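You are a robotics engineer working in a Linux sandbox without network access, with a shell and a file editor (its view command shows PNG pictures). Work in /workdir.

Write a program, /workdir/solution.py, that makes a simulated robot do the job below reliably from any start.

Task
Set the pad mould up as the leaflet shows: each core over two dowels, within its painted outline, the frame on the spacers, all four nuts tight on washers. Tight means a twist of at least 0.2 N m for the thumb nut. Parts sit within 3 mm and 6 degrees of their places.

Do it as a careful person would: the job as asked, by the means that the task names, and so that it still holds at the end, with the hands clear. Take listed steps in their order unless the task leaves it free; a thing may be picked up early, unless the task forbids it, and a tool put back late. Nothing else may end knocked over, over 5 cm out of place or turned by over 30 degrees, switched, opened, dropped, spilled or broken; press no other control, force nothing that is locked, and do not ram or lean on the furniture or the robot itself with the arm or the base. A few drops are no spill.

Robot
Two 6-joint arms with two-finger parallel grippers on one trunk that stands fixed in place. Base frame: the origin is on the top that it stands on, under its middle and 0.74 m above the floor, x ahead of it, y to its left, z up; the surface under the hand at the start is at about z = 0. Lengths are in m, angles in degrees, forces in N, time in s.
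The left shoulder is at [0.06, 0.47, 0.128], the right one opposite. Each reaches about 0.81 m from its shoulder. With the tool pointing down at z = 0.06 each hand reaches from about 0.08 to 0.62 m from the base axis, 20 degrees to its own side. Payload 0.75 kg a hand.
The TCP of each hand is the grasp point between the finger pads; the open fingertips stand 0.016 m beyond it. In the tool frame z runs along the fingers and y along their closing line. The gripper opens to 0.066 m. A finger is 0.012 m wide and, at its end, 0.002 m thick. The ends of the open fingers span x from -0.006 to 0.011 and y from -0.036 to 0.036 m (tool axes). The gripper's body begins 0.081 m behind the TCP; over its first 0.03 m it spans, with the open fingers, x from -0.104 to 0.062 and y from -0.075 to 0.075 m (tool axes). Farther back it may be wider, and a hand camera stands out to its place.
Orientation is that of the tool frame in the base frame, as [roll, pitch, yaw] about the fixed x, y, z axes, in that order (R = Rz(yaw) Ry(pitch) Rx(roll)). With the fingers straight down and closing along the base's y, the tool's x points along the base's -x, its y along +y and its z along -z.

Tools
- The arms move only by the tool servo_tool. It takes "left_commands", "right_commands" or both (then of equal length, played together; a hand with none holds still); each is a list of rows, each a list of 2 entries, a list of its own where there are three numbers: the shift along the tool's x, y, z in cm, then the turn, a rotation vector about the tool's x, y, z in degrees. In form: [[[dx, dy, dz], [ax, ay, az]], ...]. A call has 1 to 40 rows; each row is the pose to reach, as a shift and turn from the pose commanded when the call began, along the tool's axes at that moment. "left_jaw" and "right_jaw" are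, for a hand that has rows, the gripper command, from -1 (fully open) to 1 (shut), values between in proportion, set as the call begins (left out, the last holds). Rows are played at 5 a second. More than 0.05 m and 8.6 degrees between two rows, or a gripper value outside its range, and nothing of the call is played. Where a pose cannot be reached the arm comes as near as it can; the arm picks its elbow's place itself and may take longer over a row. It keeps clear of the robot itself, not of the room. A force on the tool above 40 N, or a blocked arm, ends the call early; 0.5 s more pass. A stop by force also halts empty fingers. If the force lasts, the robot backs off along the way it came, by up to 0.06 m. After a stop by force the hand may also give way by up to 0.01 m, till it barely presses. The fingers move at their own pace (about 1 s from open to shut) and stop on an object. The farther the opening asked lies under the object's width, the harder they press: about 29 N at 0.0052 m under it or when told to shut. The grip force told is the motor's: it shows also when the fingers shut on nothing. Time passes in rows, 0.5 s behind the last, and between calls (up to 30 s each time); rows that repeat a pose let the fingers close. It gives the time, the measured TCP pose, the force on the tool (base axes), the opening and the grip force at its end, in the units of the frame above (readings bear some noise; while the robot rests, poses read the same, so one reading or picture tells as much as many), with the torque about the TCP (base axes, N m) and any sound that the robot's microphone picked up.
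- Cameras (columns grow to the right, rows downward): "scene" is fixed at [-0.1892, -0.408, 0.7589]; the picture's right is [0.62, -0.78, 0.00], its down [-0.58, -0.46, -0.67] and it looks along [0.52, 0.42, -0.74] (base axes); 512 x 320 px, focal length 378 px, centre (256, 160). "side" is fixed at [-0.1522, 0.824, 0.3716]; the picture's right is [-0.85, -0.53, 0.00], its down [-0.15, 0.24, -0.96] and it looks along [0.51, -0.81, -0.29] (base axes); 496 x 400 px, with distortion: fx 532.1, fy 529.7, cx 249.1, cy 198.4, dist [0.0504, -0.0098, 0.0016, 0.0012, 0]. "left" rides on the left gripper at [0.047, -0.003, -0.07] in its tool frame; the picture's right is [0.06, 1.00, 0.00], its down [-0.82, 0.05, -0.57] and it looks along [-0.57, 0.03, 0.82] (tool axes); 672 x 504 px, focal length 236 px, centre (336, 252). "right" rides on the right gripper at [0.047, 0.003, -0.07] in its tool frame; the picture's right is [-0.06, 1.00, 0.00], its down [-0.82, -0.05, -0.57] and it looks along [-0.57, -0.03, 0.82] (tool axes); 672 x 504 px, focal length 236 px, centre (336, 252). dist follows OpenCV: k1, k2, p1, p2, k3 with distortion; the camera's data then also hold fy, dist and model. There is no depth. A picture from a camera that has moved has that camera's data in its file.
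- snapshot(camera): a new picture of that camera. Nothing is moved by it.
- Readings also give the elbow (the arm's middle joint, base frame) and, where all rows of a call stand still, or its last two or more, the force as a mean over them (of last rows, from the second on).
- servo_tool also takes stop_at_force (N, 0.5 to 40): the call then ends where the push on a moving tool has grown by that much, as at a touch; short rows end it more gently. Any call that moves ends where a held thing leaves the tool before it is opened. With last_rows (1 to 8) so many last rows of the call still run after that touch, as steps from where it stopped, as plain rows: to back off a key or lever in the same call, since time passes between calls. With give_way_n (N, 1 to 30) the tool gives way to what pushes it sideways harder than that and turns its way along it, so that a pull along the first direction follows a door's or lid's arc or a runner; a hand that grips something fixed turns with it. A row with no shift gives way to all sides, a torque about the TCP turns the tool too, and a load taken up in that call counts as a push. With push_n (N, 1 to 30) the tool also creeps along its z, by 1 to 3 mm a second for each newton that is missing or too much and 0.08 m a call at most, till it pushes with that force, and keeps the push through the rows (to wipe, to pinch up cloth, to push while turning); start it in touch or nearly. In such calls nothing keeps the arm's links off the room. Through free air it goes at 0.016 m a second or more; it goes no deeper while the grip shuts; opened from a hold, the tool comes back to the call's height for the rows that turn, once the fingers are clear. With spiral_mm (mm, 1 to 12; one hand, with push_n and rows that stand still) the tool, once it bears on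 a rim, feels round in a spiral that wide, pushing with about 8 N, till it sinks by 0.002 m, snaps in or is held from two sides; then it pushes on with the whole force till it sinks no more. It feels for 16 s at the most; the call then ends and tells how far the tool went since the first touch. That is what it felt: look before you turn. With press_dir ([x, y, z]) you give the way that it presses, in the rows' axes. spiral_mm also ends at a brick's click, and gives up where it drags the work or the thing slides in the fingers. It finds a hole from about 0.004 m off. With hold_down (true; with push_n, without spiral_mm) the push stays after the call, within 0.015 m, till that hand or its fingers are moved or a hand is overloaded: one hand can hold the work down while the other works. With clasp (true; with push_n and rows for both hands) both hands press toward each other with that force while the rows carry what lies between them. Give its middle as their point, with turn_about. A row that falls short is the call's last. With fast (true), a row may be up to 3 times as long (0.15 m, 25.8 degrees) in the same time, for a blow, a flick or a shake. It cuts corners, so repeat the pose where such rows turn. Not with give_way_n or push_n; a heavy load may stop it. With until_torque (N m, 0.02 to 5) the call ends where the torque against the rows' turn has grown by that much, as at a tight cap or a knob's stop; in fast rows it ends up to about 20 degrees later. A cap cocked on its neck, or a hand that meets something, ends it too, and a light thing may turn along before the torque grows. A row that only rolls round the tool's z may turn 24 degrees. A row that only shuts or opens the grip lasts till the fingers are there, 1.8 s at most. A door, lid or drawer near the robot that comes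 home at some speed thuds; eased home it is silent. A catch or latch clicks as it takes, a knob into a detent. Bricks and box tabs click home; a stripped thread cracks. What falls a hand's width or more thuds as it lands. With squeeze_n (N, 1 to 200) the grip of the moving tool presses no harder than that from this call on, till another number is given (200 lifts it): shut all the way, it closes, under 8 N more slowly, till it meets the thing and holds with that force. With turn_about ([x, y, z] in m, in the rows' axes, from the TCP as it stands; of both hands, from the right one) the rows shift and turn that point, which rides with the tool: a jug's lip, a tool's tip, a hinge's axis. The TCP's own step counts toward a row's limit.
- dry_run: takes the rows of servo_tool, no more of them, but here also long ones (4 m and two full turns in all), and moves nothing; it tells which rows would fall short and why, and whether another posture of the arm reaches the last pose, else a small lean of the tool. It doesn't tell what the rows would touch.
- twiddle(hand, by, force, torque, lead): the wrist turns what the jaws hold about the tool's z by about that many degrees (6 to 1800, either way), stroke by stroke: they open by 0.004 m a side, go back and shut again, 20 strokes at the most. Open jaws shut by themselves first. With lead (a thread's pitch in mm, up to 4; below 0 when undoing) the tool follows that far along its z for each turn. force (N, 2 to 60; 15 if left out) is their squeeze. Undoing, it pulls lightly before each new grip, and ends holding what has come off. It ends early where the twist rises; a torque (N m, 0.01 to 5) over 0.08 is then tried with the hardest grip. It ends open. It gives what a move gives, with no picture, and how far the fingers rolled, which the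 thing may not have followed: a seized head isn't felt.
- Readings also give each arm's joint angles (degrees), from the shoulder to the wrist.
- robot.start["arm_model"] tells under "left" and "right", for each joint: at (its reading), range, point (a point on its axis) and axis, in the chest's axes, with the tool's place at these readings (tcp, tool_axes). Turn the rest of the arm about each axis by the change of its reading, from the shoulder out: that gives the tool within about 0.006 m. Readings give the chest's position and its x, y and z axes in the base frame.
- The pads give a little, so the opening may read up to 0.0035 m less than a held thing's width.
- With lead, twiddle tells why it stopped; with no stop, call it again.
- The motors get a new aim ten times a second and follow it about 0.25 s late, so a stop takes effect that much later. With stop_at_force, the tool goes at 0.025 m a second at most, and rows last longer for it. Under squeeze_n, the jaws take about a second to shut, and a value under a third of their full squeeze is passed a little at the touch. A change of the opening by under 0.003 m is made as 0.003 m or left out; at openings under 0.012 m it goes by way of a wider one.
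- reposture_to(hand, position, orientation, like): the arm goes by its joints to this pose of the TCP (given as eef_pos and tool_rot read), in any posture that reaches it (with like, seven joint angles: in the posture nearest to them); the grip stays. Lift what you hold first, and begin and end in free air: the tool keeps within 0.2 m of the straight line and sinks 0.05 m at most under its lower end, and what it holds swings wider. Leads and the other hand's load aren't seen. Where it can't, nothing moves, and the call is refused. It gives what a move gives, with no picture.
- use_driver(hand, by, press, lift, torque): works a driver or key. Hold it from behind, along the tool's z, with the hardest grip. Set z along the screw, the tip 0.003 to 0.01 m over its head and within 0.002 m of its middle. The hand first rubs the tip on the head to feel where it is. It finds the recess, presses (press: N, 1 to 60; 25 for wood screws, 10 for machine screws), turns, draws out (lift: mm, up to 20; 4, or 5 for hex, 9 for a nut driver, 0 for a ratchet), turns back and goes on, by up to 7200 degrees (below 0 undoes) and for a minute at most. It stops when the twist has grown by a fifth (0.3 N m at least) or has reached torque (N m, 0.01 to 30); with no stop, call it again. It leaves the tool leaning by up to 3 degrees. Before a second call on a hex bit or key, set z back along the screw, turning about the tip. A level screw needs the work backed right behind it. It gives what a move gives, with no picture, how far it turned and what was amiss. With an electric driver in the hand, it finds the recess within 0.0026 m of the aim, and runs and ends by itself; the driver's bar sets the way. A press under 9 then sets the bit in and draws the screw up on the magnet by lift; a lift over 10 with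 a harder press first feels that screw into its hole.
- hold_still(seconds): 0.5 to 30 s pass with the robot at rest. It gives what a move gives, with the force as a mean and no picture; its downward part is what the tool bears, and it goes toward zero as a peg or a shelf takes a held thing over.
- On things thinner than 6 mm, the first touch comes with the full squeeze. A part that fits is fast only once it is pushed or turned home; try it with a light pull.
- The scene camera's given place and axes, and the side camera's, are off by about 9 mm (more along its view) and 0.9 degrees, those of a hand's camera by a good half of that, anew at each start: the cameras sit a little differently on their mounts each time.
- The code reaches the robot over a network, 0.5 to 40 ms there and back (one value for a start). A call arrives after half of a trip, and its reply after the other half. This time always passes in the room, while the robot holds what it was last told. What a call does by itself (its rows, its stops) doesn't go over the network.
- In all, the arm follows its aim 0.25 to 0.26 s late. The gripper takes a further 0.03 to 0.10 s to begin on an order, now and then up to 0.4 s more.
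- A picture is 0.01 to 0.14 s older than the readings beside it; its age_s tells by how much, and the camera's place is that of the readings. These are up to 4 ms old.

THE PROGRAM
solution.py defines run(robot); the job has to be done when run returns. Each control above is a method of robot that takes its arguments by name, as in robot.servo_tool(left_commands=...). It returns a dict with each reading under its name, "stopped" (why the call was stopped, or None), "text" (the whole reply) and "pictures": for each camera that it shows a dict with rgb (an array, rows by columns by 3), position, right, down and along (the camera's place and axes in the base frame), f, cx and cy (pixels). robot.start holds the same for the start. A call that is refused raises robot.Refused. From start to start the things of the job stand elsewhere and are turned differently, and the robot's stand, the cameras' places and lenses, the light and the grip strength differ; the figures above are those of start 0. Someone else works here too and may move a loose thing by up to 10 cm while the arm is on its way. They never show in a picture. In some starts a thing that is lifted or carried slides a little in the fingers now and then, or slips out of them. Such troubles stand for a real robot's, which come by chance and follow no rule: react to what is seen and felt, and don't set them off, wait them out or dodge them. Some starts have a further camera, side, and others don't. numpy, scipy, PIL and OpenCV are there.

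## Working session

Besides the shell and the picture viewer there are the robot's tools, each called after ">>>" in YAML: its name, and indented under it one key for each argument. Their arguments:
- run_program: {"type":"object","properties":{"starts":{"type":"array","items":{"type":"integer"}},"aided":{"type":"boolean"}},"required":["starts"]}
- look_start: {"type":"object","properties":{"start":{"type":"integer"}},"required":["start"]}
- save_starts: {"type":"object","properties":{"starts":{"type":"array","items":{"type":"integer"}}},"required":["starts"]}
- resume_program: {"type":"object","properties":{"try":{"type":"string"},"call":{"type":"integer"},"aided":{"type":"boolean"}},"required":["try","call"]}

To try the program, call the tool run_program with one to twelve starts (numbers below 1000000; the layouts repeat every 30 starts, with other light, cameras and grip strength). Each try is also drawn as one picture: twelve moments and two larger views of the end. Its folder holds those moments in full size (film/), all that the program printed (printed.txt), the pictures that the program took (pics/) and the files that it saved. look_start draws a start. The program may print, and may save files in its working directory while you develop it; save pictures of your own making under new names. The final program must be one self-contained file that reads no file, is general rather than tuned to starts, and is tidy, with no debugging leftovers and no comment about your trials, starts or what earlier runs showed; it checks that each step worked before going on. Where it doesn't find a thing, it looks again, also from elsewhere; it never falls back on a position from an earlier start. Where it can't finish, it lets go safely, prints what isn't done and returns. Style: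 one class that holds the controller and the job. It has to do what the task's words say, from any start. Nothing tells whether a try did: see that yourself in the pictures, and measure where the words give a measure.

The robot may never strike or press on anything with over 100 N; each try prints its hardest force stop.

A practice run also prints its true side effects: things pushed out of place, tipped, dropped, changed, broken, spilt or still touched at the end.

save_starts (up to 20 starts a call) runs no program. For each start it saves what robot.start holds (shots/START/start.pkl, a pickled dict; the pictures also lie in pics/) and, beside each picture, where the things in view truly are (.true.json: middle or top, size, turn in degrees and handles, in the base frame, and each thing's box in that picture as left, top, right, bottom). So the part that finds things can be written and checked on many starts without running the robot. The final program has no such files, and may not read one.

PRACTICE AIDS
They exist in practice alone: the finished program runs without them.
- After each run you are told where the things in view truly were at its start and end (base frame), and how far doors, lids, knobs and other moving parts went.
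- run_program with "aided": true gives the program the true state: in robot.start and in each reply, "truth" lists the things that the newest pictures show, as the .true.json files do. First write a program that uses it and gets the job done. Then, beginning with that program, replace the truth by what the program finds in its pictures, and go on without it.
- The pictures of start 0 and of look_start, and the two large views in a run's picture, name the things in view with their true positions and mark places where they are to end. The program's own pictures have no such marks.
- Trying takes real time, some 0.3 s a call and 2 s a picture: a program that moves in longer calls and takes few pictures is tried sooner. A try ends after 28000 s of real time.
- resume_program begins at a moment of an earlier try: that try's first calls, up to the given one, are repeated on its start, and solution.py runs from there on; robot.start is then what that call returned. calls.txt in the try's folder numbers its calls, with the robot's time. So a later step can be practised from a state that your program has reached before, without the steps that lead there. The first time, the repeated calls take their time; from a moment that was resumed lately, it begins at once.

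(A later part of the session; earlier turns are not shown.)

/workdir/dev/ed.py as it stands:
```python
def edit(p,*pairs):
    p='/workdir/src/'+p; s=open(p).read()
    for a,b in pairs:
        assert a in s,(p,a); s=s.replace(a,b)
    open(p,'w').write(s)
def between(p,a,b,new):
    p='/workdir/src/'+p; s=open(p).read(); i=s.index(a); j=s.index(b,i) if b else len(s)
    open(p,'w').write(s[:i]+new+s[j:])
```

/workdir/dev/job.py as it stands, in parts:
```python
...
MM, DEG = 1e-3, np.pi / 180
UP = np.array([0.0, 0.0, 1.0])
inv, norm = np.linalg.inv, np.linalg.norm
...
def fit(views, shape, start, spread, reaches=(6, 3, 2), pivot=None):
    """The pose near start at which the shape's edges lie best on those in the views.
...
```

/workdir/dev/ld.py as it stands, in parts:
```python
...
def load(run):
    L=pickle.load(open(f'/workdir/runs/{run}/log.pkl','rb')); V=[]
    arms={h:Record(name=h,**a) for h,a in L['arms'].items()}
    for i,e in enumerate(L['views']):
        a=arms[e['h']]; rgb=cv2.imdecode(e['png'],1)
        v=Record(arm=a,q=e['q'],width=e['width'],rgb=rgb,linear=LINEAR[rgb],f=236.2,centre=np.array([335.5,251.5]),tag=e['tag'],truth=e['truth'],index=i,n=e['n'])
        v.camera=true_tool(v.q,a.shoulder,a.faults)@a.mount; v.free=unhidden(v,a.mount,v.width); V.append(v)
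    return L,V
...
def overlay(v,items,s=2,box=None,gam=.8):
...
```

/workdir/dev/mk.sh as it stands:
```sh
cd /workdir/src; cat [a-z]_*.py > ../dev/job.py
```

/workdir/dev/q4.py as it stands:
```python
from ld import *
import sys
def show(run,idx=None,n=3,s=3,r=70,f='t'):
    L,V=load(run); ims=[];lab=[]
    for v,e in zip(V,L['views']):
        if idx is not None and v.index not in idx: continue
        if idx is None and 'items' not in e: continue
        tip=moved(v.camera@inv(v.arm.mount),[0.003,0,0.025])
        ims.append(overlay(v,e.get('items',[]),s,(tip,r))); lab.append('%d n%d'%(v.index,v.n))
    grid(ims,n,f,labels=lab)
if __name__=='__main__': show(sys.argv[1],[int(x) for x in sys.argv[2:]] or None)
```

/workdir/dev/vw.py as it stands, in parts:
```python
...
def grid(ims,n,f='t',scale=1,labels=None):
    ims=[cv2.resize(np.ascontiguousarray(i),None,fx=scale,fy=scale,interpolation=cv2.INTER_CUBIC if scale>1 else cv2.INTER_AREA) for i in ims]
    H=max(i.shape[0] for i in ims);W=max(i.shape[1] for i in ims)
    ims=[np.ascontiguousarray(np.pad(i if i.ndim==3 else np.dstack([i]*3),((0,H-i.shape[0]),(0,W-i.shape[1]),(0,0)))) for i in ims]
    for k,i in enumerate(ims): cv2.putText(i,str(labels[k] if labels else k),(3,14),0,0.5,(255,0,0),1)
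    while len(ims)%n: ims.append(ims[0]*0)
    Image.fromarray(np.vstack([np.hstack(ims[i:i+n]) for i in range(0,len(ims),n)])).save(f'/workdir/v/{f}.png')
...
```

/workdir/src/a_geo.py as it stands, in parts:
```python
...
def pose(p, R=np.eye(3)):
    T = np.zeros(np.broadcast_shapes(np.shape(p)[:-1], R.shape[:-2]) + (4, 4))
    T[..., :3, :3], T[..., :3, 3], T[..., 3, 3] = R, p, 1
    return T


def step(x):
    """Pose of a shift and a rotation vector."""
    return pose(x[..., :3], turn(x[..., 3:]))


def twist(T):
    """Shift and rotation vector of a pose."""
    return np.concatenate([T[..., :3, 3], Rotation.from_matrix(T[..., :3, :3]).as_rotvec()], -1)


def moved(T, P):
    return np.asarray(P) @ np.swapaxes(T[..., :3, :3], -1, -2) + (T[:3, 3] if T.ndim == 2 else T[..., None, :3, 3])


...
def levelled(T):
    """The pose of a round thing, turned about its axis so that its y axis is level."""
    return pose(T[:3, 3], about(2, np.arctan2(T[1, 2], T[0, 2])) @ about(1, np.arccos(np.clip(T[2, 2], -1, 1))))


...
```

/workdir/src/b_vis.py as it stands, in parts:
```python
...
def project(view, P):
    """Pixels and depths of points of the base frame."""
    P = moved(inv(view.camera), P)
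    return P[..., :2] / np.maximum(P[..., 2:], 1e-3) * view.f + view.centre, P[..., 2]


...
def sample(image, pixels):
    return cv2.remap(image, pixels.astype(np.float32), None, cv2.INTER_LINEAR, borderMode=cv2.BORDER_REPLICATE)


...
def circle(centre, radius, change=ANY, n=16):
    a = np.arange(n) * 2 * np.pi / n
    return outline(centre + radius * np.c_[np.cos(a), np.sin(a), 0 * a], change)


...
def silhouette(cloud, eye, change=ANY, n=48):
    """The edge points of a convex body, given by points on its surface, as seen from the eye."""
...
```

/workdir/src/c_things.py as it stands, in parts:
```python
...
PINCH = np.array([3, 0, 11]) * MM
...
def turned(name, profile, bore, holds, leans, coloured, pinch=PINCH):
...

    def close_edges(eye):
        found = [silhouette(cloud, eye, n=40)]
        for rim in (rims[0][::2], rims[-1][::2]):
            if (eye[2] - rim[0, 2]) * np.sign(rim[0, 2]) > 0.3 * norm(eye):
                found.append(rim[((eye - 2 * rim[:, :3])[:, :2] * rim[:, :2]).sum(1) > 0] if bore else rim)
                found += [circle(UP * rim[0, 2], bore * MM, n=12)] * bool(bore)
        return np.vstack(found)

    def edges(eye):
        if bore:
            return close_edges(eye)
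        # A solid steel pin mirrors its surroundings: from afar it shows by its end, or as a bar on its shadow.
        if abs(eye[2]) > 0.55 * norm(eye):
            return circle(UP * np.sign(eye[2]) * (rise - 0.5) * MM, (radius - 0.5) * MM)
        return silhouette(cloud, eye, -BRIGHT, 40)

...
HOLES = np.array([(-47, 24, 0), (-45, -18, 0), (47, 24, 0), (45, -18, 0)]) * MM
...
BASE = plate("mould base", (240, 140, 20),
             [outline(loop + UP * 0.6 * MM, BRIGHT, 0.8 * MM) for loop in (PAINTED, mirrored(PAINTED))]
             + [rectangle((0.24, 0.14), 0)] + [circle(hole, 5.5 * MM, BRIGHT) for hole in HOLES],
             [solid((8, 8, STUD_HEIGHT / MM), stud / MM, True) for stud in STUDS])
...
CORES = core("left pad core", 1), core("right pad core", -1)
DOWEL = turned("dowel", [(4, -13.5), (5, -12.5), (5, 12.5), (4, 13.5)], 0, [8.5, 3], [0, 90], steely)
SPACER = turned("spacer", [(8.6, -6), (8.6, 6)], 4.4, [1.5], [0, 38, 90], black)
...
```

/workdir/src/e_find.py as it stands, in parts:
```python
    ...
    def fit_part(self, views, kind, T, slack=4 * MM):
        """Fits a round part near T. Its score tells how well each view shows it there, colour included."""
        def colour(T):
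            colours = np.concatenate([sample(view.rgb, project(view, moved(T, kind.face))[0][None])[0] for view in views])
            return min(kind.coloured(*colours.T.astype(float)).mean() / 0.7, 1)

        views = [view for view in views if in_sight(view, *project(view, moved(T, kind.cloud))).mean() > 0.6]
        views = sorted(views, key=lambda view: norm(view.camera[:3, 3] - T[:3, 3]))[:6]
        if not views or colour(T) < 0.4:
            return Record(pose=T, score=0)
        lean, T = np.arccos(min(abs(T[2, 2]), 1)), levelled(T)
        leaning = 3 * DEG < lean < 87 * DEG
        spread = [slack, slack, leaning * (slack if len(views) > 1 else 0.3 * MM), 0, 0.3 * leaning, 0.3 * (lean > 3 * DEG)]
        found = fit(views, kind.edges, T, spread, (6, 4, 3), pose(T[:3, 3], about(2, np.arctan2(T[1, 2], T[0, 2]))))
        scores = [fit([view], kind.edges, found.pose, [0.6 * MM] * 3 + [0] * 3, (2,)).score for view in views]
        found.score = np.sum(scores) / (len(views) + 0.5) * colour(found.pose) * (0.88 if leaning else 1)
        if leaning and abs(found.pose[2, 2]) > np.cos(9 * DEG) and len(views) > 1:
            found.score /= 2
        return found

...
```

```bash
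cd /workdir; cat runs/021_start2/notes.txt | cut -c1-110; cat runs/021_start5/notes.txt | cut -c1-110 | sed -n '1,32p'; grep -n "slide\|seated" runs/021_start5/notes.txt | tail -22; tail -5 runs/021_start5/notes.txt
```

```text
104 STATE s0.pkl
104 PICK dowel right [493.6 -86.3 21.5] tilt 25 
106   relocate dowel 0.30 [-0.4 -0.1 0. ]
112 TROUBLE the right arm stopped: out of reach
104 STATE s0.pkl
104 PICK dowel right [ 423.8 -364.7  21.5] tilt 0 
106   relocate dowel 0.43 [-0.4 -0.  0. ]
113   at grasp [ 0.3 -0.1 -0.5] width 8.4
115   slide? 0.34 0.50 [ 1.4 -0.  -2.6  0. -12.6  0. ]
115   in hand 0.34 [ 0.3 -0.  0.  0. -0.1 -0. ] w 8.4
117   slide? 0.37 0.57 [ 0.  0.  -2.8  0. -23.3  0. ]
117   in hand 0.57 [ 0.  0.  -2.8  0. -23.3  0. ] w 8.4
119   slide? 0.52 0.81 [-0.7 -0.  5.6 0. 26.  0. ]
119   in hand 0.81 [-0.7 -0.  5.6 0. 26.  0. ] w 8.4
121   slide? 0.36 0.72 [ -3.7 -0.  6.1 -0. -27.8  0. ]
121   in hand 0.72 [ -3.7 -0.  6.1 -0. -27.8  0. ] w 8.4
121   mould 157 0.98 [-0.2 -0.6 -0.1]
121   guide 24 1.00 [-0. 0. -0.]
128   over [0. 0. 0.] [ 0.4 -0.2 -0.1]
129   sink 8.5 [ 2.7 -2.3 3.7] [0.9, 1.4, 3.6]
130   sink 0.5 [-0.2 0.1 0.5] [3.5, 5.0, 6.8]
134   mould 257 0.97 [ 0.3 -0. -0.2]
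134   guide 13 0.54 [-0.1 0.1 -0. ]
134   seated dowel 0.42 [ 0.2 0.2 4.1 -0.4 0.3 0. ]
134 STATE p0.pkl
134 PICK dowel right [ 461.9 -290.5  21.5] tilt 0 
136   relocate dowel 0.44 [ 0. -1.2 0. ]
143   at grasp [-0.5 -0.4 0.1] width 8.7
145   slide? 0.55 0.70 [-2.5 -0.  3.1 0.  2.5 -0. ]
145   in hand 0.55 [-0.7 0. -0. -0.  0.3 0. ] w 8.7
147   slide? 0.33 0.49 [ 2.7 0. -2.9 -0. -4.7 -0. ]
147   in hand 0.33 [ 0.6 0.  0.1 -0. -1.1 0. ] w 8.7
147   mould 182 0.97 [-0.1 0.1 -0.2]
147   guide 24 1.00 [-0.1 0. -0. ]
156   over [0. 0. 0.] [ 0.1 -0.2 0.4]
157   sink 8.5 [-0.9 -1.4 11.2] [-0.6, -2.2, 8.5]
5:115   slide? 0.34 0.50 [ 1.4 -0.  -2.6  0. -12.6  0. ]
7:117   slide? 0.37 0.57 [ 0.  0.  -2.8  0. -23.3  0. ]
9:119   slide? 0.52 0.81 [-0.7 -0.  5.6 0. 26.  0. ]
11:121   slide? 0.36 0.72 [ -3.7 -0.  6.1 -0. -27.8  0. ]
20:134   seated dowel 0.42 [ 0.2 0.2 4.1 -0.4 0.3 0. ]
25:145   slide? 0.55 0.70 [-2.5 -0.  3.1 0.  2.5 -0. ]
27:147   slide? 0.33 0.49 [ 2.7 0. -2.9 -0. -4.7 -0. ]
38:166   seated dowel 0.32 [-0.1 0.3 -1.3 -0.4 0. -0. ]
43:183   slide? 0.56 0.66 [-3.6 -0.1 3.1 0.  2.9 -0. ]
59:217   seated dowel 0.23 [-0.1 -0. -0.9 0.1 -0.1 -0. ]
64:231   slide? 0.52 0.56 [-2.1 -0.1 3.3 0.  3.1 -0. ]
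80:267   seated dowel 0.24 [-0.1 0.1 -1.4 0.2 -0.5 -0. ]
92:294   seated left pad core 0.32 [ 0.5 0.4 1.  0.  0. -0.8]
104:326   seated right pad core 0.84 [ 0.8 -0.1 -1.3 -0.  0.1 -0.1]
109:340   slide? 0.39 0.58 [ 1.1 0. -2.1 -0. -0.3 0. ]
111:342   slide? 0.59 0.60 [-0.1 0.  0.3 0. -0.  0. ]
124:371   seated spacer 0.37 [ 0.2 0.3 -0.3 0.4 -0.3 0. ]
371   seated spacer 0.37 [ 0.2 0.3 -0.3 0.4 -0.3 0. ]
371 STATE p6.pkl
371 PICK spacer right [ 387.4 -288.6  14. ] tilt 15 
373   relocate spacer 0.28 [-0.3 -0.1 0. ]
381 TROUBLE the right arm stopped: out of reach
```

```bash
cd /workdir/dev; python3 - <<'E'
from q4 import *
for run in ('021_start2','021_start5'):
    L,V=load(run)
    for m in L['moves'][-7:]: print(m['n'],m['got']/DEG,'aim-q',(m['aim']-m['got'])/DEG,m['miss']/MM)
    print(L['arms']['right']['faults'][:6]/DEG)
import pickle
d=pickle.load(open('/workdir/shots/0/start.pkl','rb')); print(d['arm_model']['right']['range'])
L,V=load('021_start5')
def one(i,s,r,c=[0.003,0,0.02]):
    v=V[i]; return overlay(v,[],s,(moved(v.camera@inv(v.arm.mount),c),r),.7)
idx=[v.index for v,e in zip(V,L['views']) if 'items' in e and v.width<.02]
grid([one(i,3,35) for i in idx],6,labels=[V[i].n for i in idx])
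E
```

```text
5 [ 40.33   2.58 110.28  -3.05  76.83  -2.04] aim-q [-0.43  0.34 -0.73  0.33  0.4  -0.01] [-1.32 -0.67 -0.49]
5 [29.78 14.64 93.3  -1.72 82.11  1.89] aim-q [-0.25  0.26 -0.42  0.04 -0.18  0.55] [-1.06  0.19  1.87]
5 [25.4  28.79 71.52 -2.93 89.5  -1.85] aim-q [-0.3  -0.22 -0.   -0.24 -0.28 -0.28] [ 1.05  1.03 -0.53]
5 [ 22.01  48.7   35.36  -3.66 105.34  -5.9 ] aim-q [-0.31  0.09 -0.2  -0.26 -0.23 -0.23] [-0.16  0.15  2.95]
9 [42.78 31.36 76.11 -3.9  47.94  6.5 ] aim-q [ 0.12 -1.56  0.93  0.36 -0.95  0.03] [-0.69  0.21 -0.78]
58 [ 50.29  66.89  14.88 -26.41 105.71 107.03] aim-q [-0.38  0.59 -3.35  0.04  1.57 -0.47] [ 1.15  0.46 -8.55]
1 [ 50.29  66.66  15.14 -26.4  105.37 107.04] aim-q [ 0.11  1.59 -3.66 -0.11  1.29 -0.76] [0.85 0.   0.1 ]
[-0.68  0.31  0.53  2.02  0.03 -3.  ]
2 [60.88 52.68 34.52 -1.8  87.34 11.32] aim-q [ 0.15 -2.73  2.29  0.57 -1.32  0.08] [-0.42 -0.73  1.4 ]
1 [60.86 52.46 35.46 -1.6  87.09 11.3 ] aim-q [ 0.09 -2.68  2.19  0.37 -1.57  0.23] [-1.84 -2.23 -1.47]
6 [60.88 51.93 36.54 -1.98 86.43 11.76] aim-q [-0.04 -1.29  1.7   0.5  -1.18 -0.03] [-1.18 -1.23 -0.98]
14 [28.77 19.35 96.88  1.68 76.98  5.73] aim-q [-0.23  0.24  0.53  0.14 -0.16 -0.3 ] [-6.06 -0.1  -0.1 ]
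97 [ 28.82   3.98 124.25   1.15  36.49 174.76] aim-q [ 0.62 -0.73  0.68 -0.63 -0.53  1.34] [-3.2  -2.5  -2.15]
2 [ 28.89   5.06 124.36   1.01  34.68 175.41] aim-q [ 0.94  0.25  0.67 -1.25 -0.52  2.  ] [ 0.08 -0.75 -0.06]
1 [ 28.78   5.08 124.39   0.84  34.73 175.15] aim-q [ 1.36 -0.12  0.24 -1.68 -0.47  2.99] [ 0.27 -1.86 -0.35]
[-0.44  0.08 -0.12  0.52  1.06  1.78]
[[-175.0, 175.0], [-104.0, 70.0], [0.0, 0.0], [2.0, 178.0], [-175.0, 175.0], [-105.0, 126.0], [-175.0, 175.0]]
```

View /workdir/v/t.png

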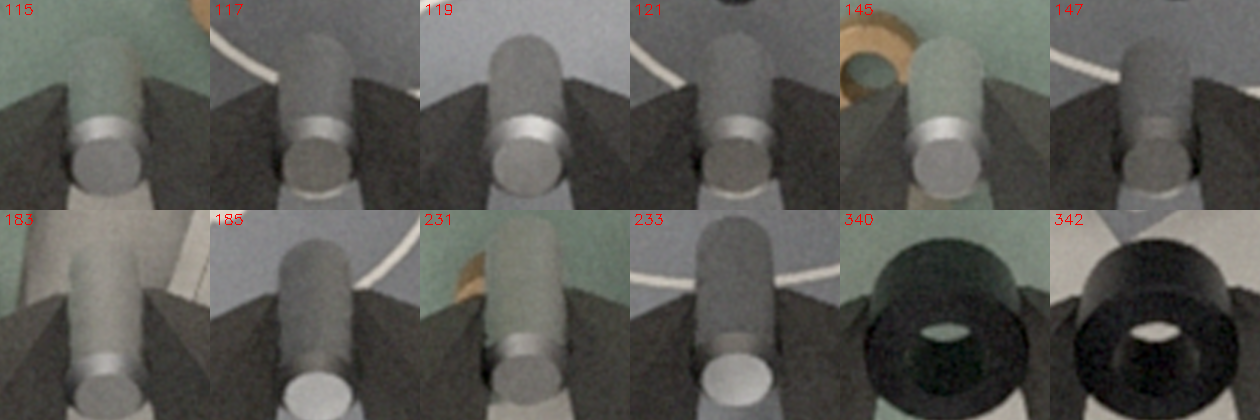

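```bash
cd /workdir/dev; python3 - <<'E'
from ed import *
edit('e_find.py',("lean, T = np.arccos(min(abs(T[2, 2]), 1)), levelled(T)","lean = np.arccos(min(abs(T[2, 2]), 1))"))
edit('c_things.py',("(5, -12.5), (5, 12.5)","(5, -10.5), (5, 10.5)"))
between('c_things.py',"    def close_edges(eye):","    def edges(eye):",'''    def close_edges(eye):
        found = [silhouette(cloud, eye, n=40)]
        for rim, shoulder in ((rims[0], rims[1]), (rims[-1], rims[-2])):
            if (eye[2] - rim[0, 2]) * np.sign(rim[0, 2]) > 0.3 * norm(eye):
                front = ((eye - 2 * rim[:, :3])[:, :2] * rim[:, :2]).sum(1) > 0
                found += [rim[front][::2], circle(UP * rim[0, 2], bore * MM, n=12)] if bore else [rim, shoulder[front]]
        return np.vstack(found)

''')
E
sh mk.sh; cat > q7.py <<'E'
from ld import *
import sys
for run in sys.argv[1:]:
    L,V=load(run); held=None
    for v,e in zip(V,L['views']):
        if 'items' not in e or v.width>.018: held=None; continue
        tool=v.camera@inv(v.arm.mount); kind=DOWEL if v.width<.0105 else SPACER if v.width>.014 else None
        if not kind: continue
        if held is None: held=inv(tool)@e['items'][0][0]
        def fitted(slide,loose):
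            pinch=tool@pose(PINCH)@step(slide); f=fit([v],kind.close_edges,pinch@pose(-PINCH)@held,[1.5*MM,.2*MM,loose*.4*MM,.004,loose*.03,.004],(3,3,2),pinch)
            f.d=(twist(inv(tool@pose(PINCH))@f.pose@inv(held)@pose(PINCH))/[MM,MM,MM,DEG,DEG,DEG])[[0,2,4]]; f.sum=f.score*f.total; return f
        a=fitted(np.zeros(6),1)
        b=max((fitted(np.array([x*MM,0,z*MM,0,p*DEG,0]),2) for x in(-3,0,3) for z in(-3,0,3,6) for p in(-12,0,12)),key=lambda f:f.sum)
        print(run[:3],v.n,kind.name,'%.2f %.0f'%(a.score,a.sum),a.d.round(1),'| %.2f %.0f'%(b.score,b.sum),b.d.round(1))
E
python3 q7.py 020_start5 021_start5
python3 - <<'E'
from ld import *
for run,ns,hs in (('020_start5',(28,61,99,128),(0,1,2,3)),('021_start5',(134,166,217,267),(0,1,2,3)),('014_start1',(29,57),(2,3))):
    L,V=load(run)
    for n,h in zip(ns,hs):
        v=[v for v in V if v.n==n][0]; T=fit([v],BASE.edges,L['base'],[3*MM]*3+[.01]*3).pose
        r=[]
        for k in range(4):
            f=fit([v],lambda e:circle(UP*.0135,.004,n=24),T@pose(HOLES[k]+UP*MM),[.4*MM,.4*MM,MM,0,0,0],(2,2))
            c=sample(v.rgb,project(v,moved(T,circle(HOLES[k],.003)[:,:3]))[0][None]).mean(); d=sample(v.rgb,project(v,moved(T,circle(HOLES[k],.009)[:,:3]))[0][None]).mean()
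            r.append('%.2f/%d %.1f c%.2f'%(f.score,f.total,(f.pose-T)[2,3]/MM-1,c/d))
        print(run[:3],n,h,r)
E
```

```text
020 11 dowel 0.40 15 [-0.6 -0.   0.1] | 0.59 21 [-1.9  0.2  0.2]
020 13 dowel 0.45 16 [-0.6 -0.1  0.5] | 0.66 26 [-4.1  5.9  7.1]
020 41 dowel 0.46 17 [-0.3 -0.   0.4] | 0.67 25 [-3.9  5.9  4.7]
020 43 dowel 0.48 18 [-0.4 -0.   0.4] | 0.68 27 [-3.9  5.8  4.8]
020 71 dowel 0.29 11 [-0.1  0.  -0.9] | 0.56 21 [-3.6  2.8  3.1]
020 73 dowel 0.42 16 [-0.3  0.  -2.2] | 0.71 27 [-3.3  2.6  3.9]
020 110 dowel 0.46 17 [-1.1 -0.1  1.1] | 0.57 22 [-2.9  2.8  3.7]
020 112 dowel 0.63 24 [-1.  -0.1  1.3] | 0.74 30 [-2.8  2.8  4.2]
020 202 spacer 0.31 11 [ 0.4  0.  -0.1] | 0.56 20 [-0.6  2.8  0.2]
020 204 spacer 0.36 13 [ 0.4  0.1 -0.1] | 0.62 22 [-1.   2.7  9.9]
020 239 spacer 0.77 24 [-0.   0.2 -0.5] | 0.80 25 [-0.2  0.5 -0.3]
020 241 spacer 0.70 22 [-0.   0.1 -0.3] | 0.73 24 [-0.1  0.4 -0.5]
020 268 spacer 0.72 25 [-0.4 -0.1  0.5] | 0.74 26 [-0.4 -0.2  0.8]
020 270 spacer 0.90 32 [-0.4 -0.   0.3] | 0.90 32 [-0.4 -0.1  0.4]
020 304 spacer 0.34 11 [-0.4  0.1 -0.6] | 0.58 19 [-1.4  2.5  0.6]
020 306 spacer 0.35 11 [-0.3  0.1 -0.9] | 0.60 20 [-1.4  2.5  0.4]
021 115 dowel 0.40 13 [-0.1  0.1  1.8] | 0.63 21 [-2.1  3.3  0.2]
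021 117 dowel 0.66 23 [-0.2 -0.   2.2] | 0.75 26 [-2.9  6.2  5.2]
021 119 dowel 0.81 28 [-0.1 -0.   2.7] | 0.84 28 [-0.1  0.1  3. ]
021 121 dowel 0.65 22 [-0.1 -0.1  2.3] | 0.76 27 [-2.9  6.2  5.1]
021 145 dowel 0.30 11 [-0.  -0.   0.4] | 0.77 28 [-0.9  0.1  3. ]
021 147 dowel 0.50 18 [-0.1  0.   0.1] | 0.62 24 [-3.6  6.   4.7]
021 183 dowel 0.24 9 [ 0.1  0.  -1.1] | 0.56 22 [-3.4  2.9  3.7]
021 185 dowel 0.34 13 [ 0.2  0.1 -2. ] | 0.72 29 [-3.3  2.8  3.9]
021 231 dowel 0.44 17 [-0.1 -0.   0.8] | 0.52 20 [-3.9  5.9  1.6]
021 233 dowel 0.65 24 [-0.1 -0.   1. ] | 0.70 29 [-1.9  3.1  4.1]
021 340 spacer 0.39 14 [ 0.2 -0.2  0.5] | 0.57 21 [-0.  -0.6  9.4]
021 342 spacer 0.41 15 [ 0.2 -0.2  0.3] | 0.57 21 [-0.1 -0.5 10. ]
020 28 0 ['0.48/24 -0.3 c1.51', '0.02/24 0.1 c0.22', '0.00/0 -0.1 c1.00', '0.00/0 -0.0 c1.01']
020 61 1 ['0.35/24 -0.3 c1.09', '0.43/24 0.3 c1.34', '0.00/0 -0.1 c1.00', '0.00/0 0.1 c0.88']
020 99 2 ['0.00/0 0.2 c1.04', '0.00/0 0.2 c1.00', '0.34/24 -0.3 c0.92', '0.12/24 -0.1 c0.09']
020 128 3 ['0.00/0 0.2 c1.04', '0.00/0 0.2 c0.99', '0.43/24 -0.5 c0.85', '0.33/24 -0.4 c0.61']
021 134 0 ['0.31/24 0.2 c1.23', '0.33/10 0.4 c0.45', '0.06/9 0.0 c0.17', '0.09/7 -0.5 c0.11']
021 166 1 ['0.24/24 0.4 c0.85', '0.33/24 0.4 c1.24', '0.00/0 -0.1 c0.89', '0.00/0 -0.1 c0.25']
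021 217 2 ['0.00/0 0.3 c0.75', '0.00/0 0.2 c1.01', '0.38/24 -0.3 c0.64', '0.11/24 -0.8 c0.07']
021 267 3 ['0.00/0 0.2 c0.98', '0.00/0 0.2 c1.56', '0.30/24 -0.4 c0.85', '0.34/24 0.1 c0.82']
014 29 2 ['0.00/0 0.3 c1.00', '0.00/0 0.1 c0.94', '0.23/24 -0.3 c1.51', '0.09/24 -0.4 c0.33']
014 57 3 ['0.10/24 0.1 c0.21', '0.09/24 -0.3 c0.13', '0.21/24 -0.2 c1.53', '0.24/24 -0.1 c1.40']
```

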